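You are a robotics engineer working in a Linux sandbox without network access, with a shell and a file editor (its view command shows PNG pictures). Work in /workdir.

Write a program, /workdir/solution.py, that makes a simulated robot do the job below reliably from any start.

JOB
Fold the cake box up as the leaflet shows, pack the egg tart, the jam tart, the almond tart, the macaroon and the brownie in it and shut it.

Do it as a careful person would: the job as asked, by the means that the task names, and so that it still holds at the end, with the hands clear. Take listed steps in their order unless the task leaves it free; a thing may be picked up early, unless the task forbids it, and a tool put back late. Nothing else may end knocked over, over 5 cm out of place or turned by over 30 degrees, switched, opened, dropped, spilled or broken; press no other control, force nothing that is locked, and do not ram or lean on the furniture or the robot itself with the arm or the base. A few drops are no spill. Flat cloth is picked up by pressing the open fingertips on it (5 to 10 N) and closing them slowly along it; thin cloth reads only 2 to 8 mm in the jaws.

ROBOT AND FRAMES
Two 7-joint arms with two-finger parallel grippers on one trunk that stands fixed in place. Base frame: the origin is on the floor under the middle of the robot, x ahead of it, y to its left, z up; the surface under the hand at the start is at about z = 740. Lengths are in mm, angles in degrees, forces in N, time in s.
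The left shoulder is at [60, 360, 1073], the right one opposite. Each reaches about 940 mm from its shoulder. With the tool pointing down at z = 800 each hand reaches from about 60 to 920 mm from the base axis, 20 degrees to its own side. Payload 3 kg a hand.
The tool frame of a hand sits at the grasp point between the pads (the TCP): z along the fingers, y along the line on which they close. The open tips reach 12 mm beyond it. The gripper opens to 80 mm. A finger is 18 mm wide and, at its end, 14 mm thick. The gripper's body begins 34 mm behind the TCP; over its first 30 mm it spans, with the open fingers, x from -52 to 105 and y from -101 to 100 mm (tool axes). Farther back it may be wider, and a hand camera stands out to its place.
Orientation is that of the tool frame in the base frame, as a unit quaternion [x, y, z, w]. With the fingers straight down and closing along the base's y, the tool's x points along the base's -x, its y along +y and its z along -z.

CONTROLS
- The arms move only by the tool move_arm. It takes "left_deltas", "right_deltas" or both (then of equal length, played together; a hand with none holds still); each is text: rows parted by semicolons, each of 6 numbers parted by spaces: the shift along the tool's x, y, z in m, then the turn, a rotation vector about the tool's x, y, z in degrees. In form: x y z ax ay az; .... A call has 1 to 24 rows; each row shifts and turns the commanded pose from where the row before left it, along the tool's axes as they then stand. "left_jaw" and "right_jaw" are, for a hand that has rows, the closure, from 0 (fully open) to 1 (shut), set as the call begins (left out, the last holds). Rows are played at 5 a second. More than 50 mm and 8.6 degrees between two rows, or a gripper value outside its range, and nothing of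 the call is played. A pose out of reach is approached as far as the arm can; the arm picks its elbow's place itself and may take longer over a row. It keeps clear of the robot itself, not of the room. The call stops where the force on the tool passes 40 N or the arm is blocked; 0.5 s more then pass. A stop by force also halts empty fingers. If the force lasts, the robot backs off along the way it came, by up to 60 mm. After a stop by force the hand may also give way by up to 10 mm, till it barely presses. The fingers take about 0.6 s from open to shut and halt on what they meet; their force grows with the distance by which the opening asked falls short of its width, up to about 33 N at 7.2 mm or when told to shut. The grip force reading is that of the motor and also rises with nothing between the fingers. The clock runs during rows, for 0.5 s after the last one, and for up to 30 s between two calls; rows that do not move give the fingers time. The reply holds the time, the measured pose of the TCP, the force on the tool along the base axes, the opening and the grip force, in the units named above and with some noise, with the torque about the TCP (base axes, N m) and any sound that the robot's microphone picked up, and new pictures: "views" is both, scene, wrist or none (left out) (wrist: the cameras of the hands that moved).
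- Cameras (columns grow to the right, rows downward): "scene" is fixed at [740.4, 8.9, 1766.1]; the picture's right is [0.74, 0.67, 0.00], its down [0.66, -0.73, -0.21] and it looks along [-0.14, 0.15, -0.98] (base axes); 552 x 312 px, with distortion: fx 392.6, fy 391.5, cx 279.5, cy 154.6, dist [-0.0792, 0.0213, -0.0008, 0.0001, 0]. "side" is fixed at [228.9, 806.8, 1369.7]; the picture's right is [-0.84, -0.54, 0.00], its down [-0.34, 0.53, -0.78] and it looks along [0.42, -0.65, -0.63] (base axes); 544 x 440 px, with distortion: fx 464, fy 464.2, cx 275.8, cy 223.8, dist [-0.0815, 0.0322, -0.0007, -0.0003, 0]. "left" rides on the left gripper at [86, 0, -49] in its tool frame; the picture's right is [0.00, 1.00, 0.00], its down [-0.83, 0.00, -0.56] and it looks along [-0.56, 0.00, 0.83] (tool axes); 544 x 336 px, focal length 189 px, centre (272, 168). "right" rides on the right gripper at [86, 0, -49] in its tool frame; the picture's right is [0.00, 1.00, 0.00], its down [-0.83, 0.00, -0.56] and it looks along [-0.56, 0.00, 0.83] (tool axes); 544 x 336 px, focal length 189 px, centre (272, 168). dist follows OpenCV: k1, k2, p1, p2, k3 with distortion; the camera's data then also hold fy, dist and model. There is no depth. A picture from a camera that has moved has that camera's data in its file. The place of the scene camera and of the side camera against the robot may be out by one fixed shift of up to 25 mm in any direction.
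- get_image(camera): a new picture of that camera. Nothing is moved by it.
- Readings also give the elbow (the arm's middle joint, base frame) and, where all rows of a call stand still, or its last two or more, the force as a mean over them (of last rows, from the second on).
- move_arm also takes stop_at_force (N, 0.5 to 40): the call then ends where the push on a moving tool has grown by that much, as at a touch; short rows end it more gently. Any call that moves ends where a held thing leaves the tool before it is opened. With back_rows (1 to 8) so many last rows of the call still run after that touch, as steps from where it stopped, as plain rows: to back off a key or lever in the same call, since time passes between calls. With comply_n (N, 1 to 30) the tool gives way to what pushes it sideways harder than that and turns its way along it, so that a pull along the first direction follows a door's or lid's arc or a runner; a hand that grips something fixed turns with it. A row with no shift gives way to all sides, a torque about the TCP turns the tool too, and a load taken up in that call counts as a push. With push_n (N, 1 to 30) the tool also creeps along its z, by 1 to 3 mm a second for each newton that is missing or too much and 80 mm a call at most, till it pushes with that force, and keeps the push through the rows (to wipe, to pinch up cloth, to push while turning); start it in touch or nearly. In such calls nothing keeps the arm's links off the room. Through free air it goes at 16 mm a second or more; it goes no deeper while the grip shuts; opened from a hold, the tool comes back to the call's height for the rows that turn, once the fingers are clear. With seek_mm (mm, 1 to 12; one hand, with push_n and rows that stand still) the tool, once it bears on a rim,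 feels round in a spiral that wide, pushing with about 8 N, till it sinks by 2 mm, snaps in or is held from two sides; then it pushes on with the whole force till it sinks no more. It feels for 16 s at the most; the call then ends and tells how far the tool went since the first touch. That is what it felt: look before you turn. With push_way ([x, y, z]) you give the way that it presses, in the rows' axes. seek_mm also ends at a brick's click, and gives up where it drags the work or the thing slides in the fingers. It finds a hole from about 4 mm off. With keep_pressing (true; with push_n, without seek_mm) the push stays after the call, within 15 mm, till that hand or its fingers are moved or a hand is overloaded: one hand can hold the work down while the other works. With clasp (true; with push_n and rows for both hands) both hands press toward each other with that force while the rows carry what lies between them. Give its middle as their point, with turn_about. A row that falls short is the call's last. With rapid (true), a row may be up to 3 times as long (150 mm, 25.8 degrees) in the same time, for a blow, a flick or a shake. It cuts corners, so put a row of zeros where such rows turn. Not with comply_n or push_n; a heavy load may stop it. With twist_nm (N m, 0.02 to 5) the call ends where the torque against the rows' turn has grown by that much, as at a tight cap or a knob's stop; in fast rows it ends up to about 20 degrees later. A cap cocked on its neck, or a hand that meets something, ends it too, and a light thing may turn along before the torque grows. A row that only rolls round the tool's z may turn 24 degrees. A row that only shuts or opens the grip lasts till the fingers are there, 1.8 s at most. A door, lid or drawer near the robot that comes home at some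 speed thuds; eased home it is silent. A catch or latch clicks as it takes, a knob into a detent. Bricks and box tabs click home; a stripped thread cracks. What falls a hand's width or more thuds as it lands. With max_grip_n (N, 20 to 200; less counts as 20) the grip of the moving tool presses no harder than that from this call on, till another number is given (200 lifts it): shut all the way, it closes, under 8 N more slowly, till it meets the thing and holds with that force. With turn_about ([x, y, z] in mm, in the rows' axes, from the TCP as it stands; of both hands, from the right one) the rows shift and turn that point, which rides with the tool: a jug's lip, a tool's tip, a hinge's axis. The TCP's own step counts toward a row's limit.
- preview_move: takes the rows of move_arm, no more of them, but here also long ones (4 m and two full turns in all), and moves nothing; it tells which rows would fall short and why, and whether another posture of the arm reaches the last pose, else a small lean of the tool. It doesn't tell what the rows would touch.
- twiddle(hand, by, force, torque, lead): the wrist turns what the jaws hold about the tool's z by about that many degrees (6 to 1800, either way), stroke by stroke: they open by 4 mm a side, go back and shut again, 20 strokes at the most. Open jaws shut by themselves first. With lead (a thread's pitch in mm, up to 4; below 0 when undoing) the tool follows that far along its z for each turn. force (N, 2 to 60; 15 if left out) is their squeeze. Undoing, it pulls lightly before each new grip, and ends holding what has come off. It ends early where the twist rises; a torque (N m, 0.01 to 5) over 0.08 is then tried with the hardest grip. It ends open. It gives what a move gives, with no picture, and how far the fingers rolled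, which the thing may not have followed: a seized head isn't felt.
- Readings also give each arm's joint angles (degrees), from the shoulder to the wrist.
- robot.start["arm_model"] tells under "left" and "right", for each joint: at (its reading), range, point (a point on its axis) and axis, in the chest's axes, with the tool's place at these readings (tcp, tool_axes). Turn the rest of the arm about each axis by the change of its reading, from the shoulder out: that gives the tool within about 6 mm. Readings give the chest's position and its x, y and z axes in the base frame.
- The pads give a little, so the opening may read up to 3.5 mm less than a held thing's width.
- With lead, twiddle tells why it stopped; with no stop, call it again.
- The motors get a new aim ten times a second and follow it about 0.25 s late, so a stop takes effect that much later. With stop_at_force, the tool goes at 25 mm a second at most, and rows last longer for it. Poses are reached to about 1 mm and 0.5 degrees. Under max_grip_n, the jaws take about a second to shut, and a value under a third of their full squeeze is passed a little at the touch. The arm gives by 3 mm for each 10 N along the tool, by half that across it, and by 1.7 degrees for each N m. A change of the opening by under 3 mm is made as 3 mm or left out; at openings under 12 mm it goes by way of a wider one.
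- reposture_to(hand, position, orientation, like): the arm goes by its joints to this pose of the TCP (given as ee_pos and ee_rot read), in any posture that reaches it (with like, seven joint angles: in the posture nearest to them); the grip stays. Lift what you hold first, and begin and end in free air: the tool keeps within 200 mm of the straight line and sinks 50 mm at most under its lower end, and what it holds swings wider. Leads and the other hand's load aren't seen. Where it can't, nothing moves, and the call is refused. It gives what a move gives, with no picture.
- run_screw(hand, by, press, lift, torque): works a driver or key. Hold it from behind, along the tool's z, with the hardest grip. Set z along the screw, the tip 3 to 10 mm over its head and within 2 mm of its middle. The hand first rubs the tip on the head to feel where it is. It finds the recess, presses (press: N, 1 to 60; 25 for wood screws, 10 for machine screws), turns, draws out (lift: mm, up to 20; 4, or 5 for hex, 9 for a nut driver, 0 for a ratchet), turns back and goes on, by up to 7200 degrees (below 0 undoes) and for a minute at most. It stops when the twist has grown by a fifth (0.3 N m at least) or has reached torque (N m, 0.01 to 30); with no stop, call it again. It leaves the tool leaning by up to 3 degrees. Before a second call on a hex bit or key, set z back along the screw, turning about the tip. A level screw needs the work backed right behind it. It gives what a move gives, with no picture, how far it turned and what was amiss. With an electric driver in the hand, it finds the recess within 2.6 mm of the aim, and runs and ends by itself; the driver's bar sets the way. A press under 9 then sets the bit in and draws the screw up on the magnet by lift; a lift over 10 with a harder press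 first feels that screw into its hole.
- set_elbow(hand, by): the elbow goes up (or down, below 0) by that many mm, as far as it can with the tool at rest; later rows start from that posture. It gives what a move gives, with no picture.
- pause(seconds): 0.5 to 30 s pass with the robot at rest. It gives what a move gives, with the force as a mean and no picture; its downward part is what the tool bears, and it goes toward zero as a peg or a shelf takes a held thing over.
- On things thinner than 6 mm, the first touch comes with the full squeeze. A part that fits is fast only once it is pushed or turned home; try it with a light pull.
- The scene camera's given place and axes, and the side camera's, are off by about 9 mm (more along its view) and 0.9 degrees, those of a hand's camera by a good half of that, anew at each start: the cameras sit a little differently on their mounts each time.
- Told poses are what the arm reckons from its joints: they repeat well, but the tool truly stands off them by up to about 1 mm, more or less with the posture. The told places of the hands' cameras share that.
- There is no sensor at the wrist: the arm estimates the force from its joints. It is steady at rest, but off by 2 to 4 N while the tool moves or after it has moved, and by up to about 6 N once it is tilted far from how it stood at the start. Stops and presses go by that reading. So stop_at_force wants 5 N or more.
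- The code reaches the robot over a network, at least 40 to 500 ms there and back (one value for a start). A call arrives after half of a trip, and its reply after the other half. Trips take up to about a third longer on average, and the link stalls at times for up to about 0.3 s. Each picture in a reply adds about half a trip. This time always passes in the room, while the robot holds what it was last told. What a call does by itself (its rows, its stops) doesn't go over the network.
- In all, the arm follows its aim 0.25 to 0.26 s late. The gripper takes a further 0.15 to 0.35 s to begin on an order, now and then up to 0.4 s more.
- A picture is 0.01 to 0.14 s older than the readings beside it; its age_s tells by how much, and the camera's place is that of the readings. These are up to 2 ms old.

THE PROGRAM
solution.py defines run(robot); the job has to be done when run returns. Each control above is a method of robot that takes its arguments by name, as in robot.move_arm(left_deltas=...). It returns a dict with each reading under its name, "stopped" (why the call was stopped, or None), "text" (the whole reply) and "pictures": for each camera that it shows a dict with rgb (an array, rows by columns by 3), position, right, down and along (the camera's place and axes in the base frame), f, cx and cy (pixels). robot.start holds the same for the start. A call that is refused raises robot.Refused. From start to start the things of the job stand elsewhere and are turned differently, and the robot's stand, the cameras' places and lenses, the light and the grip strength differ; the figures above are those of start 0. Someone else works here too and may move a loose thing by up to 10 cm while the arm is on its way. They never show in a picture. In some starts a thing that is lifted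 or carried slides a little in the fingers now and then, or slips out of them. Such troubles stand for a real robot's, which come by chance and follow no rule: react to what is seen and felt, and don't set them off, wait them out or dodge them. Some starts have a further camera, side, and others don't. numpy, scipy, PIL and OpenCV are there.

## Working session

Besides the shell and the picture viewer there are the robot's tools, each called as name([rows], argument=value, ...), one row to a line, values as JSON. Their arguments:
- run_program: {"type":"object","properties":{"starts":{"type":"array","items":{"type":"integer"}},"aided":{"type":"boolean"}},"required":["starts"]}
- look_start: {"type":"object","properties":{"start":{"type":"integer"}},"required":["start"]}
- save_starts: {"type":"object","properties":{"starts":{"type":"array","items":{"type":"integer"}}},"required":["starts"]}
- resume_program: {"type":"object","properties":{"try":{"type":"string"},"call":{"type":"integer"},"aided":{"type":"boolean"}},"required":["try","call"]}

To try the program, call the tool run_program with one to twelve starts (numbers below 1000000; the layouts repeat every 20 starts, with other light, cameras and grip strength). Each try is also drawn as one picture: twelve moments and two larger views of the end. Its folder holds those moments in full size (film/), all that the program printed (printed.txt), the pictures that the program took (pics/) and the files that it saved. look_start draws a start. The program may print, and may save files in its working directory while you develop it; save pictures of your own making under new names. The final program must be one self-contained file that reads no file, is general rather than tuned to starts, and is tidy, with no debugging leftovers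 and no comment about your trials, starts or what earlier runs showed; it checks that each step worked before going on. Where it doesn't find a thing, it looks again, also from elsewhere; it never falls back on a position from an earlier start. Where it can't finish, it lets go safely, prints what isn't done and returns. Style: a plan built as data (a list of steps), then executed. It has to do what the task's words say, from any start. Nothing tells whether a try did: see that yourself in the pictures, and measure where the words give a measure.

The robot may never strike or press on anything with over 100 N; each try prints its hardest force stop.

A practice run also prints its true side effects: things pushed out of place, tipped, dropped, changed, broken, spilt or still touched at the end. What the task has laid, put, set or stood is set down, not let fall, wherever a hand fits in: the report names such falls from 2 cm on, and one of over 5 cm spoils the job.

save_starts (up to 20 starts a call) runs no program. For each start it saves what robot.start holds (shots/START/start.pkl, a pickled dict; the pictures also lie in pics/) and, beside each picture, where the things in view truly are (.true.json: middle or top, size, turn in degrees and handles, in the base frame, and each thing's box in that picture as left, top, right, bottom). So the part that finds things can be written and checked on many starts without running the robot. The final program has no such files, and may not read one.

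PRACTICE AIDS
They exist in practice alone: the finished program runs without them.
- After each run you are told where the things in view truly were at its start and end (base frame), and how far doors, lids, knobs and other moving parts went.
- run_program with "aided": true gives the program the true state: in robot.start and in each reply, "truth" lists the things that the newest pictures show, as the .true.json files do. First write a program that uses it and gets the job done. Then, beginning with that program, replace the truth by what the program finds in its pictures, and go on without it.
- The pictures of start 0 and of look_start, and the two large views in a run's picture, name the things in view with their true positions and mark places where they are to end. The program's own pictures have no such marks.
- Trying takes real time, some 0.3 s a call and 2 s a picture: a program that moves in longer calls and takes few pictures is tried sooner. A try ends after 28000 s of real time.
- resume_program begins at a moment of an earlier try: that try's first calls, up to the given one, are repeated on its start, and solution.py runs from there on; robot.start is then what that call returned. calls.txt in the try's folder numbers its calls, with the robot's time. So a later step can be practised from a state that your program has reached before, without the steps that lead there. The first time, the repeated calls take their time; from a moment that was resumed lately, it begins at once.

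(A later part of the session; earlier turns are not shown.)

```bash
cd /workdir && cat src/b_model.py src/c_scene.py
```

```text
# ---------------------------------------------------------------- the box as hinged panels

HALF_CARD = 1.5


def mirrored(outline):
    flipped = [(-x, y) for x, y in outline]
    return flipped[1::-1] + flipped[:1:-1]


SIDE = [(86.5, 88.2), (86.5, -88.2), (134.5, -88.2), (134.5, 88.2)]
FRONT_EAR = [(132.5, -88.2), (90, -88.2), (90, -147.8), (122.5, -147.8), (132.5, -128)]
BACK_EAR = [(90, 88.2), (132.5, 88.2), (132.5, 123.5), (122.5, 143.4), (90, 143.4)]
WING = [(82.1, 306), (82.1, 146), (90, 147.5), (99.3, 154), (106.3, 162), (114.6, 175),
        (122.1, 190.5), (122.1, 290)]

# name: (parent, convex outline on the flat blank, counter-clockwise, beginning with the hinge)
PANELS = {
    "base": (None, [(-86.5, -91.6), (86.5, -91.6), (86.5, 91.7), (-86.5, 91.7)]),
    "left side": ("base", mirrored(SIDE)),
    "right side": ("base", SIDE),
    "left front ear": ("left side", mirrored(FRONT_EAR)),
    "right front ear": ("right side", FRONT_EAR),
    "left back ear": ("left side", mirrored(BACK_EAR)),
    "right back ear": ("right side", BACK_EAR),
    "front wall": ("base", [(88, -91.6), (-88, -91.6), (-88, -139.5), (88, -139.5)]),
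    "wall top": ("front wall", [(84, -139.5), (-84, -139.5), (-84, -146.3), (84, -146.3)]),
    "inner wall": ("wall top", [(83.6, -146.3), (-83.6, -146.3), (-80.8, -192.3), (80.8, -192.3)]),
    "back wall": ("base", [(-86.2, 91.7), (86.2, 91.7), (86.2, 139.7), (-86.2, 139.7)]),
    "lid": ("back wall", [(-82.1, 139.7), (82.1, 139.7), (82.1, 312), (-82.1, 312)]),
    "left lid wing": ("lid", mirrored(WING)),
    "right lid wing": ("lid", WING),
    "lid flap": ("lid", [(-77.7, 312), (77.7, 312), (65.9, 352.1), (-65.9, 352.1)]),
}
HINGES = list(PANELS)[1:]
SIDES = ["right side", "left side"]
EARS = ["left front ear", "right front ear", "right back ear", "left back ear"]
FRONT = ["front wall", "wall top", "inner wall"]
LID = ["back wall", "lid", "left lid wing", "right lid wing", "lid flap"]


class Panel:
    """A panel's outline as half-planes and as a row of sample points."""

    def __init__(self, name):
        self.parent, outline = PANELS[name]
        corners = np.c_[np.array(outline, float), np.zeros(len(outline))]
        sides = np.roll(corners, -1, axis=0) - corners
        self.pivot, self.axis = corners[0], unit(sides[0])
        self.normals = unit(np.cross(sides, Z))
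        self.offsets = np.sum(self.normals * corners, axis=1)
        counts = (np.linalg.norm(sides, axis=1) // 5).astype(int)
        index = np.repeat(np.arange(len(corners)), counts)
        share = np.concatenate([(np.arange(n) + 1) / (n + 1) for n in counts])
        self.points = corners[index] + share[:, None] * sides[index]
        self.outward = self.normals[index]
        self.cut = np.full(len(index), self.parent is not None) & (index > 0)
        for parent, other in PANELS.values():
            if parent == name:
                a, b = vec(*other[0], 0), vec(*other[1], 0)
                self.cut &= np.linalg.norm(np.cross(self.points - a, unit(b - a)), axis=1) > 0.5


MODEL = {name: Panel(name) for name in PANELS}


def frame_of(state):
    return Pose(vec(state["x"], state["y"], state["z"]), turn(Z, state["yaw"]))


def panel_frames(state):
    """For each panel, the pose that takes points of the flat blank to the base frame."""
    frame = frame_of(state)
    frames = {"base": Pose(frame.p + HALF_CARD * Z, frame.R)}
    for name in HINGES:
        panel = MODEL[name]
        p, R = frames[panel.parent]
        fold = turn(panel.axis, state[name])
        frames[name] = Pose(p + R @ (panel.pivot - fold @ panel.pivot), R @ fold)
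    return frames


def first_card(frames, eye, points, skip):
    """How far the sight line to each point runs before it meets card; the point lies at 1."""
    nearest = np.full(len(points), np.inf)
    for name, (p, R) in frames.items():
        if name != skip:
            start, way = (eye - p) @ R, (points - eye) @ R
            reach = -start[2] / np.where(np.abs(way[:, 2]) < 1e-9, 1e-9, way[:, 2])
            spot = start + reach[:, None] * way
            inside = np.all(spot @ MODEL[name].normals.T < MODEL[name].offsets + 1, axis=1)
            nearest = np.where(inside & (reach > 0), np.minimum(nearest, reach), nearest)
    return nearest


# ---------------------------------------------------------------- pictures

MOUNT = {hand: [f"{hand} camera {i}" for i in range(6)] for hand in ("left", "right")}


def lookup(image, pixels):
    flat = pixels.reshape(-1, 2).astype(np.float32)
    padded = np.resize(flat, (len(flat) // 1000 + 1, 1000, 2))
    values = cv2.remap(image, padded, None, cv2.INTER_LINEAR, borderMode=cv2.BORDER_REPLICATE)
    values = values.reshape(-1, *image.shape[2:])[:len(flat)]
    return values.reshape(pixels.shape[:-1] + image.shape[2:])


class View:
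    """A hand camera's picture. The state holds the correction of the camera's mount."""

    def __init__(self, hand, picture, tool, opening):
        self.hand, self.tool, self.opening = hand, tool, opening
        self.rgb = np.asarray(picture["rgb"], np.float32)
        self.pale = self.rgb @ np.float32([0, 0.25, 0.75]) + 12
        self.golden = np.maximum(self.rgb @ np.float32([0.7, 0.5, -0.9]), 0) + 25
        self.dark = 4000 / (self.rgb @ np.float32([0.6, 0.4, 0]) + 12)
        self.told = Pose(vec(*picture["position"]),
                         np.array([picture[k] for k in ("right", "down", "along")], float).T)
        self.focal, self.centre = picture["f"], vec(picture["cx"], picture["cy"]) - 0.5

    def camera(self, state):
        mount = vec(*(state[key] for key in MOUNT[self.hand]))
        return Pose(self.told.p + self.told.R @ mount[:3],
                    self.told.R @ cv2.Rodrigues(np.radians(mount[3:]))[0])

    def project(self, state, points):
        p, R = self.camera(state)
        local = (points - p) @ R
        return local[..., :2] / np.maximum(local[..., 2:], 1) * self.focal + self.centre

    def shows(self, state, points):
        """Which points fall into the picture and are not behind the hand's own fingers."""
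        u, v = np.moveaxis(self.project(state, points), -1, 0)
        rows, columns = self.pale.shape
        seen = (u > 5) & (u < columns - 6) & (v > 5) & (v < rows - 24)
        eye = (self.camera(state).p - self.tool.p) @ self.tool.R
        way = (points - self.tool.p) @ self.tool.R - eye
        for level in (-11, 11):
            reach = (level - eye[0]) / np.minimum(way[..., 0], -1e-6)
            aside = np.abs(eye[1] + reach * way[..., 1]) - self.opening / 2
            depth = eye[2] + reach * way[..., 2]
            seen &= ~((reach < 1) & (depth < 17) & (aside > -5) & (aside < 32))
        return seen


# A shape is a function of a state and a view. It gives the points at which an image of that view
# should fall along the normals; locate tells where these points lie for another state.
Edges = namedtuple("Edges", "image locate pixels normals")


def edges_in(state, view, image, locate, along, across):
    points = locate(state)
    pixels = view.project(state, points)
    normals = unit(view.project(state, points + along) - pixels)[:, ::-1] * (1, -1)
    side = np.sum(normals * (view.project(state, points + across) - pixels), axis=1)
    return Edges(image, locate, pixels, normals * np.sign(side)[:, None])


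def card(names, outline_only=False):
    """The shape of these panels: their outline against the table, and their brown cut edges."""
    def shape(state, view):
        frames, eye = panel_frames(state), view.camera(state).p
        flats, alongs, acrosses = {}, [], []
        for name in names:
            panel, (p, R) = MODEL[name], frames[name]
            face = np.repeat([1.0, -1.0], len(panel.points))[:, None]
            flat = np.tile(panel.points, (2, 1)) + face * HALF_CARD * Z
            points, outward = p + flat @ R.T, np.tile(panel.outward, (2, 1)) @ R.T
            along, sight = np.cross(R[:, 2], outward), unit(points - eye)
            facing = -np.sum(sight * face * R[:, 2], axis=1)
            cut_in_view = np.tile(panel.cut, 2) & (np.sum(sight * outward, axis=1) < -0.35)
            across = unit(np.cross(along, sight))
            darker = np.where(cut_in_view[:, None], -face * R[:, 2], outward)
            across *= np.sign(np.sum(across * darker, axis=1))[:, None]
            probes = np.concatenate([points + k * across for k in (0, 2.5, 5, -3)])
            here, near, far, behind = first_card(frames, eye, probes, name).reshape(4, -1)
            keep = (facing > 0.12) & np.isinf(near) & np.isinf(far)
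            if not outline_only:
                keep |= cut_in_view & ((facing > 0.08) | np.isfinite(behind))
            keep &= (here > 0.985) & view.shows(state, points)
            flats[name] = flat[keep]
            alongs.append(along[keep])
            acrosses.append(across[keep])

        def locate(trial):
            moved = panel_frames(trial)
            return np.vstack([moved[name].p + flats[name] @ moved[name].R.T for name in names])
        return edges_in(state, view, view.pale, locate, np.vstack(alongs), np.vstack(acrosses))
    return shape


def rigid_edges(state, view, image, points, outward):
    """The level edges of a rigid thing, given in its own frame."""
    p, R = frame_of(state)
    keep = view.shows(state, p + points @ R.T)

    def locate(trial):
        return frame_of(trial).p + points[keep] @ frame_of(trial).R.T
    across = outward[keep] @ R.T
    return edges_in(state, view, image, locate, np.cross(Z, across), across)


def find_steps(edges, span):
    """Along each normal: the offset of the likeliest fall in the image, and its relative size."""
    offsets = np.arange(-span - 1.5, span + 1.51, 0.5)
    spots = edges.pixels[:, None] + offsets[None, :, None] * edges.normals[:, None]
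    tangent = (edges.normals[:, ::-1] * (1, -1))[:, None]
    profile = sum(lookup(edges.image, spots + k * tangent) for k in np.linspace(-3.5, 3.5, 6))
    fall, level = profile[:, :-4] - profile[:, 4:], profile[:, :-4] + profile[:, 4:]
    offsets = offsets[2:-2]
    peak = (fall[:, 1:-1] >= fall[:, :-2]) & (fall[:, 1:-1] > fall[:, 2:])
    merit = (2 * fall / level)[:, 1:-1] * peak
    best = 1 + np.argmax(merit * np.exp(-0.5 * (offsets[1:-1] / span) ** 2), axis=1)
    rows = np.arange(len(spots))
    a, b, c = (fall[rows, best + k] for k in (-1, 0, 1))
    shift = np.clip(0.5 * (a - c) / np.minimum(a - 2 * b + c, -1e-6), -0.5, 0.5)
    return offsets[best] + 0.5 * shift, merit[rows, best - 1]


def search_place(state, view, shape, span, yaw_span):
    """Shift and turn the thing in the state to where its edges best match the picture."""
    edges = shape(state, view)
    slope = np.dstack(np.gradient(cv2.GaussianBlur(np.log(edges.image), (0, 0), 3))[::-1])
    centre, best = frame_of(state).p, (-np.inf, 0, 0, 0)
    stride = 1 + len(edges.pixels) // 160
    points, normals = edges.locate(state)[::stride] - centre, edges.normals[::stride]
    grid = np.arange(-span, span + 1, 6.0)
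    shifts = np.stack(np.meshgrid(grid, grid, [0.0]), axis=-1).reshape(-1, 1, 3)
    for yaw in np.arange(-yaw_span, yaw_span + 1, 2.5):
        moved = centre + points @ turn(Z, yaw).T + shifts
        turned = normals @ turn(Z, yaw)[:2, :2]
        fall = -np.sum(lookup(slope, view.project(state, moved)) * turned, axis=-1)
        merit = np.sum(np.clip(fall, -0.012, 0.035) * view.shows(state, moved), axis=1)
        best = max(best, (merit.max(), *shifts[merit.argmax(), 0, :2], yaw))
    for key, change in zip(("x", "y", "yaw"), best[1:]):
        state[key] += change


def search_values(state, views, shape, ranges, span=1.5):
    """Set these entries of the state to the values at which the shape best matches."""
    def merit(values):
        trial, total = {**state, **dict(zip(ranges, values))}, 0
        for view in views:
            offset, size = find_steps(shape(trial, view), span)
            total += np.sum(np.minimum(size, 0.4) * np.exp(-(offset / span) ** 2) - 0.08)
        return total
    state.update(zip(ranges, max(product(*ranges.values()), key=merit)))


def fit(state, views, shape, free, spans=(8, 4, 2, 2)):
    """Refine the free entries of the state (name: expected error) on the shape's edges."""
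    keys, spread = list(free), vec(*free.values())
    prior = vec(*(state[key] for key in keys))
    for span in spans:
        edges = [shape(state, view) for view in views]
        offset, size = np.hstack([find_steps(each, span) for each in edges])

        def misses(values):
            trial = {**state, **dict(zip(keys, values))}
            return np.hstack([np.sum((view.project(trial, e.locate(trial)) - e.pixels) * e.normals, 1)
                              for view, e in zip(views, edges)]) - offset

        values = vec(*(state[key] for key in keys))
        miss, trust = misses(values), np.clip((size - 0.04) / 0.12, 0, 1)
        jacobian = np.array([misses(values + d) - miss for d in 0.01 * np.eye(len(keys))]).T / 0.01
        step = np.zeros(len(keys))
        for scale in span * vec(1, 0.6, 0.4, 0.3, 0.25, 0.25):
            weight = trust / (1 + ((miss + jacobian @ step) / scale) ** 2) ** 2
            step = -np.linalg.solve(jacobian.T * weight @ jacobian + np.diag(spread ** -2),
                                    jacobian.T * weight @ miss + (values - prior) / spread ** 2)
        state.update(zip(keys, values + step))


def agreement(state, views, shape, least=20):
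    """The share of the shape's expected edge points that the pictures show."""
    offset, size = np.hstack([find_steps(shape(state, view), 2) for view in views])
    return np.sum((np.abs(offset) < 1.3) & (size > 0.06)) / max(len(size), least)


# ---------------------------------------------------------------- the table, the slots, the lid, the pastries

def table_edge(state, view):
    along = np.arange(-300.0, 301, 8)[:, None] * Y
    return rigid_edges(state, view, view.golden, along, np.tile(-X, (len(along), 1)))


def find_table_edge(state, views):
    """The base x of the table's near edge."""
    edge = {**state, "yaw": 0.0}
    ranges = {"x": np.arange(250, state["x"] - 60, 5.0), "yaw": (-4, -2, 0, 2, 4)}
    search_values(edge, views, table_edge, ranges, span=5)
    fit(edge, views, table_edge, {"x": 10, "yaw": 2})
    if agreement(edge, views, table_edge) < 0.6:
        raise Trouble("the table's edge is not to be seen")
    return edge["x"]


def front_lies_flat(state, view):
    flat, front = {**state, **dict.fromkeys(FRONT, 0.0)}, card(FRONT, outline_only=True)
    fit(flat, [view], front, {"x": 2, "y": 2, "front wall": 4}, (5, 3, 2))
    return agreement(flat, [view], front) > 0.6


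def slots_open(state, view):
    """Whether the view shows the base's two slots as dark bars, with no tabs in them."""
    p, R = frame_of(state)
    grid = np.stack(np.meshgrid(np.arange(36, 61, 3.0), np.arange(-90, -69, 1.0), [3.0]), axis=-1)
    profiles = [lookup(view.pale, view.project(state, p + grid * (side, 1, 1) @ R.T)).mean(axis=(1, 2))
                for side in (-1, 1)]
    return any(profile[:10].min() < 0.7 * profile[-4:].mean() for profile in profiles)


def lid_elevation(state, views):
    """The lid's angle at which its print looks alike in two views; 0 if it is not over the box."""
    flat = np.stack(np.meshgrid(np.arange(-66, 67, 1.5), np.arange(160, 300, 1.5), -HALF_CARD), -1)

    def match(elevation):
        p, R = panel_frames({**state, "back wall": 88, "lid": elevation - 88})["lid"]
        patches = [lookup(view.pale, view.project(state, p + flat[:, :, 0] @ R.T)) for view in views]
        details = [cv2.GaussianBlur(each, (0, 0), 1.2) - cv2.GaussianBlur(each, (0, 0), 5)
                   for each in patches]
        return np.corrcoef([each.ravel() for each in details])[0, 1]
    best = max(np.arange(120.0, 186), key=match)
    return best if match(best) > 0.4 else 0.0


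# A tint is log(red / green) and log(red / blue); a pastry has one at its middle and one around it.
# The sheen is how much its looks may change as it is turned in the light.
# The slot is its place in the box, with the heading of the hand's camera that leaves the fingers room.
Pastry = namedtuple("Pastry", "width height grip tints sheen slot")
PASTRIES = {
    "egg tart": Pastry(55, 21, 49.5, ((0.27, 1.25), (0.3, 1.3)), 0.6, (-42, 9, 160)),
    "jam tart": Pastry(55, 21, 49.5, ((1.2, 1.25), (1.15, 1.25)), 0.7, (41, 8, 203)),
    "almond tart": Pastry(55, 21, 49.5, ((0.14, 0.45), (0.42, 1.15)), 0.45, (0, 53, 270)),
    "macaroon": Pastry(45, 18, 43, ((0.17, 0.62), (0.18, 0.65)), 0.3, (-33, -46, 240)),
    "brownie": Pastry(42, 22, 39.5, ((0.27, 0.42), (0.27, 0.42)), 0.9, (33, -46, 270)),
}
BOARD = TABLE + 10
GRIP_HEIGHT = 22  # the TCP above the foot of a gripped pastry
CIRCLE = np.array([heading(angle) for angle in range(0, 360, 10)])


def outline(name):
    """The shape of a pastry whose foot is in the state: its rim, or the brownie's silhouette."""
    width, height = PASTRIES[name][:2]

    def rim(state, view):
        return rigid_edges(state, view, view.golden, width / 2 * CIRCLE + height * Z, CIRCLE)

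    def block(state, view):
        p, R = frame_of(state)
        outward = np.repeat(CIRCLE[::9], 9, axis=0)
        along = np.tile(np.linspace(-15, 15, 9), 4)[:, None] * np.cross(Z, outward)
        far_side = outward @ R.T @ (view.camera(state).p - p) < width / 2
        points = (width / 2 - 1) * outward + along + np.outer(np.where(far_side, height - 1, 1), Z)
        return rigid_edges(state, view, view.dark, points, outward)
    return block if name == "brownie" else rim


def ring(state, view, image, centres, radius):
    return lookup(image, view.project(state, centres[:, None] + radius * CIRCLE[::2]))


def colour_match(state, view, name, feet):
    """How well the colours above each foot point suit the pastry, from 0 to 1.

    Glare can make one tart look like another, so the other tarts' colours count by half.
    """
    width, height = PASTRIES[name][:2]
    logs, tops = np.log(view.rgb + 10), feet + height * Z
    rings = [ring(state, view, logs[..., :1] - logs[..., 1:], tops, share * width)
             for share in (0.15, 0.35)]

    def suits(tints):
        misses = [(seen - tint) / (0.12 + 0.25 * tint[0], 0.2 + 0.2 * tint[1])
                  for seen, tint in zip(rings, tints)]
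        return np.sqrt(np.exp(-0.5 * np.sum(np.square(misses), axis=-1)).mean(axis=-1).prod(axis=0))
    match = np.max([suits(each.tints) * (1 if other == name else 0.5)
                    for other, each in PASTRIES.items() if each.width == width], axis=0)
    if name == "brownie":
        darkness = np.median(ring(state, view, view.dark, tops, 0.25 * width), axis=1)
        match *= np.clip(np.log(darkness / np.median(view.dark)) / 0.3 - 0.4, 0, 1)
    return match


def likeness(state, view, name, feet):
    """The colour match, weighed by how well a thing of that size stands out all round."""
    width, height = PASTRIES[name][:2]
    image, shares, level = ((view.dark, (0.4, 0.9), height / 2) if name == "brownie"
                            else (view.golden, (0.45, 0.48, 0.6), height))
    *inside, outside = (ring(state, view, image, feet + level * Z, share * width) for share in shares)
    contrast = np.log(np.max(inside, axis=0) / outside)
    contrast = np.clip(np.percentile(contrast, 25, axis=1) / 0.2, 0, 1)
    return contrast * colour_match(state, view, name, feet)


def between_fingers(state, view, name):
    """The log colours that the view shows where the top of the gripped pastry would be."""
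    width, height = PASTRIES[name][:2]
    disc = np.linspace(0.1, 0.47, 7)[:, None, None] * width * CIRCLE
    top = view.tool.p + (height - GRIP_HEIGHT) * Z + disc.reshape(-1, 3) @ view.tool.R.T
    return np.log(lookup(cv2.GaussianBlur(view.rgb, (0, 0), 1.5), view.project(state, top)) + 15)


def difference(before, after):
    """How unlike two sets of log colours are, allowing for a change of exposure."""
    change = after - before
    change -= np.clip(np.median(change), -0.25, 0.25)
    return np.median(np.linalg.norm(change, axis=1))


def candidates(state, view, name, around, span):
    """The likeliest places of the pastry within span of the point around, as scores and states."""
    grid = np.arange(-span, span + 1, 3.0)
    feet = around + np.stack(np.meshgrid(grid, grid, [0.0]), axis=-1).reshape(-1, 3)
    feet = feet[view.shows(state, feet + 20 * Z)]
    merit, shape, found = likeness(state, view, name, feet), outline(name), []
    while len(found) < 4 and np.max(merit, initial=0) > 0.2:
        foot = feet[merit.argmax()]
        pastry = {**state, "x": foot[0], "y": foot[1], "z": foot[2], "yaw": 0.0}
        if name == "brownie":
            near = np.arange(-9, 10, 4.5)
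            search_values(pastry, [view], shape, {"x": foot[0] + near, "y": foot[1] + near,
                                                  "yaw": np.arange(0, 90, 11.25)}, span=4)
        fit(pastry, [view], shape, {"x": 8, "y": 8, "z": 1, "yaw": 10}, (6, 4, 3, 2))
        suits = likeness(state, view, name, frame_of(pastry).p[None])[0]
        found.append((suits * agreement(pastry, [view], shape) ** 2, pastry))
        merit[np.linalg.norm(feet - foot, axis=1) < 25] = 0
    return found


def find_pastries(state, view, names, around, span, taken=()):
    """Those of the named pastries that the view shows, as states; no two share a place."""
    options = [[(0.17, None), *candidates(state, view, name, around, span)] for name in names]
    for choice in sorted(product(*options), key=lambda each: -np.prod([score for score, _ in each])):
        found = {name: pastry for name, (_, pastry) in zip(names, choice) if pastry}
        feet = [vec(pastry["x"], pastry["y"], pastry["z"]) for pastry in found.values()]
        if all(np.linalg.norm(a - b) > 46 for a, b in (*combinations(feet, 2), *product(feet, taken))):
            return found
```

```bash
cd /workdir && ./lg 067_start12 23 200 && ./lg 067_start10 23 200 | head -70
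```

```text
STEP 23 call 495 t820 shut the lid
 496 t822 r pinch:813<prop_lid:1428 n5 p[-86.4 -31.3 84.7] F[1.9 -0.4 0.7] o55/0 
 497 t824 r pinch:814<prop_lid:1428<swing_lid:1438 n4 p[-86.7 -24.7 39.6] F[1.5 -0.4 1.7] o55/0 
 498 t826 r pinch:816<prop_lid:1428<swing_lid:1438 n4 p[-86.6 -24.8 39.6] F[1.7 -0.8 1.4] o3/28 
 499 t831 l prop_lid:1430<swing_lid:1438 n24 p[-9.6 343.9 122.7] F[-1.7 0.5 0.7] o0/20 
 500 t833 l prop_lid:1430<swing_lid:1438 n5 p[-11.6 358. 52.1] F[0. 1.9 -0.1] o0/20 
 501 t834 r prop_lid:1431<swing_lid:1438<shut:1475 n6 p[-86.9 -33.2 51.3] F[0.8 0.1 -1.9] o3/27 
 502 t836 l prop_lid:1432<swing_lid:1438<shut:1475 n7 p[-11.6 301. 46. ] F[-2.4 1.8 0.8] o0/20 
 503 t838 r set_down:834<prop_lid:1433<swing_lid:1438 n6 p[-86.2 -25.2 39.8] F[0.6 -0.5 2.5] o3/28 
 504 t839 r unpinch:848<prop_lid:1434<swing_lid:1438 n1 p[-86.2 -25.1 39.7] F[0.7 -0.7 3. ] o40/0 
 505 t840 r unpinch:849<prop_lid:1434<swing_lid:1438 n3 p[-87. -33.1 98.8] F[0.5 -0.6 0. ] o40/0 
 506 t846 r swing_lid:1441<shut:1475 n24 p[-24.1 -85.7 113.9] F[1.6 -1.6 0.2] o60/0 
 507 t848 r swing_lid:1441<shut:1475 n6 p[-12.5 -95.2 71.6] F[1.7 -2.5 2.5] o60/0 
 508 t850 r bear_down:805<swing_lid:1442<shut:1475 n11 p[-12.5 -97. 63.8] F[2.1 -2.5 26.2] o60/0 
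 509 t856 l swing_lid:1443<shut:1475 n24 p[-11.9 152.2 179.1] F[-0.8 2. 0.9] o0/20 
 510 t862 l swing_lid:1443<shut:1475 n24 p[-11.7 2.9 108.7] F[-1.6 0.6 2. ] o0/20 
 511 t863 r swing_lid:1445<shut:1475 n3 p[-11.9 -95.3 66.3] F[1.6 -2.4 1. ] o60/0 
 512 t864 r swing_lid:1446<shut:1475 n4 p[-12.5 -159.5 95.5] F[1.4 -1.5 -0.9] o60/0 
 513 t870 r park:794<swing_lid:1447 n24 p[-1.3 -224. 176.6] F[1.3 -0.1 2. ] o60/0 
 514 t872 r park:794<swing_lid:1447 n4 p[0.7 -234.6 187.9] F[1.5 0.1 0.7] o60/0 
 515 t873 r tuck_flap:1455<shut:1476 n4 p[-0.3 -183.7 75.9] F[1.5 -0.2 1. ] o0/16 
 516 t875 l tuck_flap:1456<shut:1476 n4 p[-11. -3.1 94.9] F[-0.6 0.3 0. ] o0/20 
 517 t876 r tuck_flap:1458<shut:1476 n2 p[-0.5 -125.9 84.9] F[-0.3 -1.7 0. ] o0/16 
 518 t879 r tuck_flap:1459<shut:1476 n11 p[0.1 -88.2 71.4] F[0.2 -2.4 0.4] o0/16 
 519 t880 l tuck_flap:1460<shut:1476 n7 p[-11.1 -4.3 92.5] F[-8. 5.6 24.6] o0/20 
 520 t882 r tuck_flap:1464<shut:1476 n5 p[1.1 -86.8 72.6] F[0.4 -13.7 5. ] o0/16 
 521 t884 r tuck_flap:1464<shut:1476 n4 p[2.4 -84.1 73.5] F[0.9 -21.6 7.6] o0/16 
 522 t885 r tuck_flap:1464<shut:1476 n4 p[0.1 -70.2 71.1] F[2.1 -1.4 1. ] o0/16 
 523 t887 r tuck_flap:1466<shut:1476 n9 p[-0.6 -104. 72.5] F[0.3 0.1 -1.2] o0/16 
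 524 t888 r tuck_flap:1467<shut:1476 n3 p[-0.9 -184.1 96.3] F[0.7 0.5 1.1] o0/16 
 525 t892 l shut:1477 n10 p[-11.5 -10.5 64.4] F[-0.6 1.2 1.1] o0/20 
 526 t893 l shut:1478 n5 p[-11.2 -9.8 114.4] F[0.5 0.3 0. ] o0/20 
 527 t895 r park:794<shut:1479 n4 p[-1.1 -235.5 190.1] F[1.7 -0.2 1.4] o0/16 
 528 t898 l picture:877<measure_lid:1485 n16 p[-44.8 -54.8 224.4] F[-0.4 0.2 0.5] o0/20 
 529 t898 pic left picture:879<measure_lid:1485<shut:1480
 530 t900 l picture:877<measure_lid:1485 n4 p[-44.8 55. 224.6] F[-1.2 -0.2 -0.6] o0/20 
 531 t900 pic left picture:879<measure_lid:1485<shut:1480
 532 t903 l park:794<measure_lid:1486 n14 p[-0.4 234.7 190.4] F[0.6 1.8 0.2] o0/20 
LID elevation 181.0 tru [510.0, 178.0, 741.0] 1.0 BW=88 LB=89 LF=90 LW=91 LS=90 LID=94 RB=89 WT=92
PRINT done, calls 532
STEP 23 call 519 t1013 shut the lid
 520 t1016 r pinch:813<prop_lid:1428 n5 p[-87.2 -31.3 85.1] F[-0.7 1.4 -1.3] o53/0 
 521 t1018 r pinch:814<prop_lid:1428<swing_lid:1438 n4 p[-86.6 -25.4 40.7] F[-0.2 -0.3 0.3] o53/0 
 522 t1020 r pinch:816<prop_lid:1428<swing_lid:1438 n4 p[-86.7 -25.5 40.5] F[-0. -0.5 0.1] o3/44 
 523 t1025 l prop_lid:1430<swing_lid:1438 n24 p[-10.2 343.1 123.5] F[2.9 -0.7 -1.1] o0/30 
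 524 t1027 l prop_lid:1430<swing_lid:1438 n5 p[-11.7 357.3 51.9] F[2.4 -0.4 -1.6] o0/30 
 525 t1029 r prop_lid:1431<swing_lid:1438<shut:1475 n6 p[-86.5 -33.6 52.6] F[-0.7 0.6 -1.8] o3/44 
 526 t1031 l prop_lid:1432<swing_lid:1438<shut:1475 n7 p[-11.7 300.9 46.1] F[2.4 -0.1 -0.9] o0/30 
 527 t1033 r set_down:834<prop_lid:1433<swing_lid:1438 n6 p[-86.9 -25.8 40.5] F[-3.1 2. 2.2] o3/44 
 528 t1035 r unpinch:848<prop_lid:1434<swing_lid:1438 n1 p[-86.9 -25.9 40.5] F[-2.9 1.6 -1. ] o40/0 
 529 t1036 r unpinch:849<prop_lid:1434<swing_lid:1438 n3 p[-87.2 -33.6 99.7] F[1.6 0.9 -1.5] o40/0 
 530 t1042 r swing_lid:1441<shut:1475 n24 p[-23.3 -86.5 115. ] F[-1.1 0. 0.4] o60/0 
 531 t1044 r swing_lid:1441<shut:1475 n6 p[-12.9 -95.7 72.4] F[-1.2 1.6 1. ] o60/0 
 532 t1047 r bear_down:805<swing_lid:1442<shut:1475 n11 p[-12.5 -97.4 64.2] F[1.4 0.2 22. ] o60/0 
 533 t1053 l swing_lid:1443<shut:1475 n24 p[-12.4 150.9 179.4] F[3. 0.1 -1.6] o0/30 
 534 t1058 l swing_lid:1443<shut:1475 n24 p[-12.1 1.9 108.6] F[2.7 -0.7 -0.3] o0/30 
 535 t1060 r swing_lid:1445<shut:1475 n3 p[-12.1 -96.3 66.5] F[-0.4 2.1 0.1] o60/0 
 536 t1062 r swing_lid:1446<shut:1475 n4 p[-12. -159.5 97. ] F[-1.2 1.6 1.1] o60/0 
 537 t1067 r park:794<swing_lid:1447 n24 p[-1.6 -223.8 178.4] F[0.7 2.2 -0.2] o60/0 
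 538 t1069 r park:794<swing_lid:1447 n4 p[0.3 -235.2 188.6] F[0.2 1.8 0. ] o60/0 
 539 t1071 r tuck_flap:1455<shut:1476 n4 p[-0.2 -184.2 76.2] F[-0.1 0. -0.5] o0/33 
 540 t1073 l tuck_flap:1456<shut:1476 n4 p[-11.3 -4.4 95.6] F[1.5 -1.2 -0.5] o0/30 
 541 t1074 r tuck_flap:1458<shut:1476 n2 p[-0.6 -126.5 84.9] F[0.7 0.4 0.4] o0/34 
 542 t1077 r tuck_flap:1459<shut:1476 n11 p[-0.6 -88.8 71.1] F[-0.7 -0.7 2.8] o0/34 
 543 t1079 l tuck_flap:1460<shut:1476 n7 p[-11.6 -5.9 92.3] F[-4.5 3.3 17.3] o0/30 
 544 t1081 r tuck_flap:1464<shut:1476 n5 p[1. -87.5 72.1] F[-0.8 -10.5 6.1] o0/34 
 545 t1082 r tuck_flap:1464<shut:1476 n4 p[0.4 -82.8 71.4] F[-0.2 -0.2 1. ] o0/34 STOP stopped in row 3 (left hand): the force on the tool passed its limit at 40 N (th
PRINT Could not shut the lid: the right arm stopped: stopped in row 3 (left hand): the force on the tool passed its limit at 40 N (the readings are from after the stop); the commanded pose is now the 
 546 t1083 r release:871<let_go:856 n1 p[0.7 -83.9 71.5] F[-0.3 -0.7 1.6] o0/33 
 547 t1085 r release:872<let_go:856 n6 p[0.5 -119.4 132.7] F[1.9 0.8 -2.1] o0/34 
 548 t1087 r park:794<let_go:856 n4 p[-0.5 -236.6 189.9] F[-0.5 0.7 0.2] o0/33 
 549 t1088 l release:871<let_go:856 n1 p[-10.8 -5.7 91.2] F[1.4 -1.3 -1.1] o0/0 
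 550 t1090 l release:872<let_go:856 n6 p[-11.4 39.9 144.6] F[1.8 -1.2 -0.4] o0/0 
 551 t1096 l park:794<let_go:856 n24 p[-1.2 222. 190.8] F[1. -0.8 -1. ] o0/0 
 552 t1097 l park:794<let_go:856 n2 p[-0.1 237.6 194.8] F[1.1 -0.8 -1.8] o0/0 
 553 t1101 l picture:877<measure_lid:1485 n14 p[-44.2 -56.1 225.3] F[0.3 -0.2 -0.3] o0/0 
 554 t1101 pic left picture:879<measure_lid:1485<look_at_lid:1491
 555 t1103 l picture:877<measure_lid:1485 n4 p[-44.7 55.5 224.6] F[0.1 -1.5 -0.9] o0/0 
 556 t1103 pic left picture:879<measure_lid:1485<look_at_lid:1491
 557 t1107 l park:794<measure_lid:1486 n13 p[0.4 235.6 189.7] F[0.1 0.1 -1.4] o0/0 
LID elevation 170.0 tru [597.0, 124.0, 741.0] 0.0 BW=87 FW=89 LB=89 LW=92 LS=90 LID=84 FL=91 RW=91 WT=88
 558 t1110 r picture:877<look:889 n14 p[-44.9 -69.7 164.8] F[-0.9 -0.5 -1.1] o0/34 
 559 t1110 pic right picture:879<look:889<look_at_lid:1492
LOOK est [597.6, 124.3] 0.8 BW=88 FW=89 IW=98 LB=91 LF=90 LW=92 LS=90 LID=82 FL=65 RB=89 RF=90 RW=91 RS=90 WT=82 agree 0.60 cpu 0.1
 tru [597.0, 124.0, 741.0] 0.0 FW=89 IW=91 LF=90 LW=92 LS=90 LID=84 FL=91 RF=90 WT=88
 560 t1114 r park:794<look_at_lid:1493 n14 p[0.9 -234.1 190.3] F[-0.9 1. -1. ] o0/34 
 561 t1116 r tuck_flap:1455<shut:1476 n4 p[-0.4 -183.8 76.1] F[-0.7 0.2 0.5] o0/34 
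 562 t1122 l tuck_flap:1456<shut:1476 n24 p[-11.2 26.7 117.7] F[1.9 -0.3 -0.8] o0/0 
 563 t1124 l tuck_flap:1456<shut:1476 n6 p[-12.2 -4.1 95.7] F[0.7 0.7 -1.4] o0/0 
 564 t1125 r tuck_flap:1458<shut:1476 n2 p[-0.1 -126.7 84.5] F[0.8 1.3 -1.3] o0/33 
 565 t1128 r tuck_flap:1459<shut:1476 n11 p[0.5 -88.8 70.8] F[1.3 -0.2 -0.6] o0/34 
 566 t1130 l tuck_flap:1460<shut:1476 n7 p[-12.9 -7.7 85. ] F[1.6 0.1 -1.3] o0/0 
 567 t1132 r tuck_flap:1466<shut:1476 n5 p[-0.3 -104.8 72.5] F[1. 0.5 0. ] o0/34 
 568 t1133 r tuck_flap:1467<shut:1476 n3 p[-0.8 -185.2 97.2] F[1.9 2.9 -0.1] o0/34 
 569 t1136 l shut:1477 n10 p[-12.7 -10.6 63.6] F[1.5 -0.4 0.4] o0/0 
 570 t1138 l shut:1478 n5 p[-12.8 -11. 113.6] F[2.2 0.6 -2.6] o0/0 
 571 t1140 r park:794<shut:1479 n4 p[-0.7 -235.6 190.7] F[-0.6 1. -0.1] o0/34 
 572 t1144 l picture:877<measure_lid:1485 n16 p[-45.4 -55.7 224.2] F[0.6 0.3 -0.7] o0/0 
 573 t1144 pic left picture:879<measure_lid:1485<shut:1480
 574 t1146 l picture:877<measure_lid:1485 n4 p[-44.8 54.7 225.2] F[-0.7 -1. -0.3] o0/0 
 575 t1146 pic left picture:879<measure_lid:1485<shut:1480
 576 t1150 l park:794<measure_lid:1486 n13 p[-1.5 235.4 190.9] F[0.7 -0.7 -1.2] o0/0 
LID elevation 181.0 tru [597.0, 129.0, 741.0] 0.0 BW=88 FW=89 IW=91 LB=89 LW=92 LS=90 LID=94 RB=90 WT=88
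PRINT done, calls 576
```

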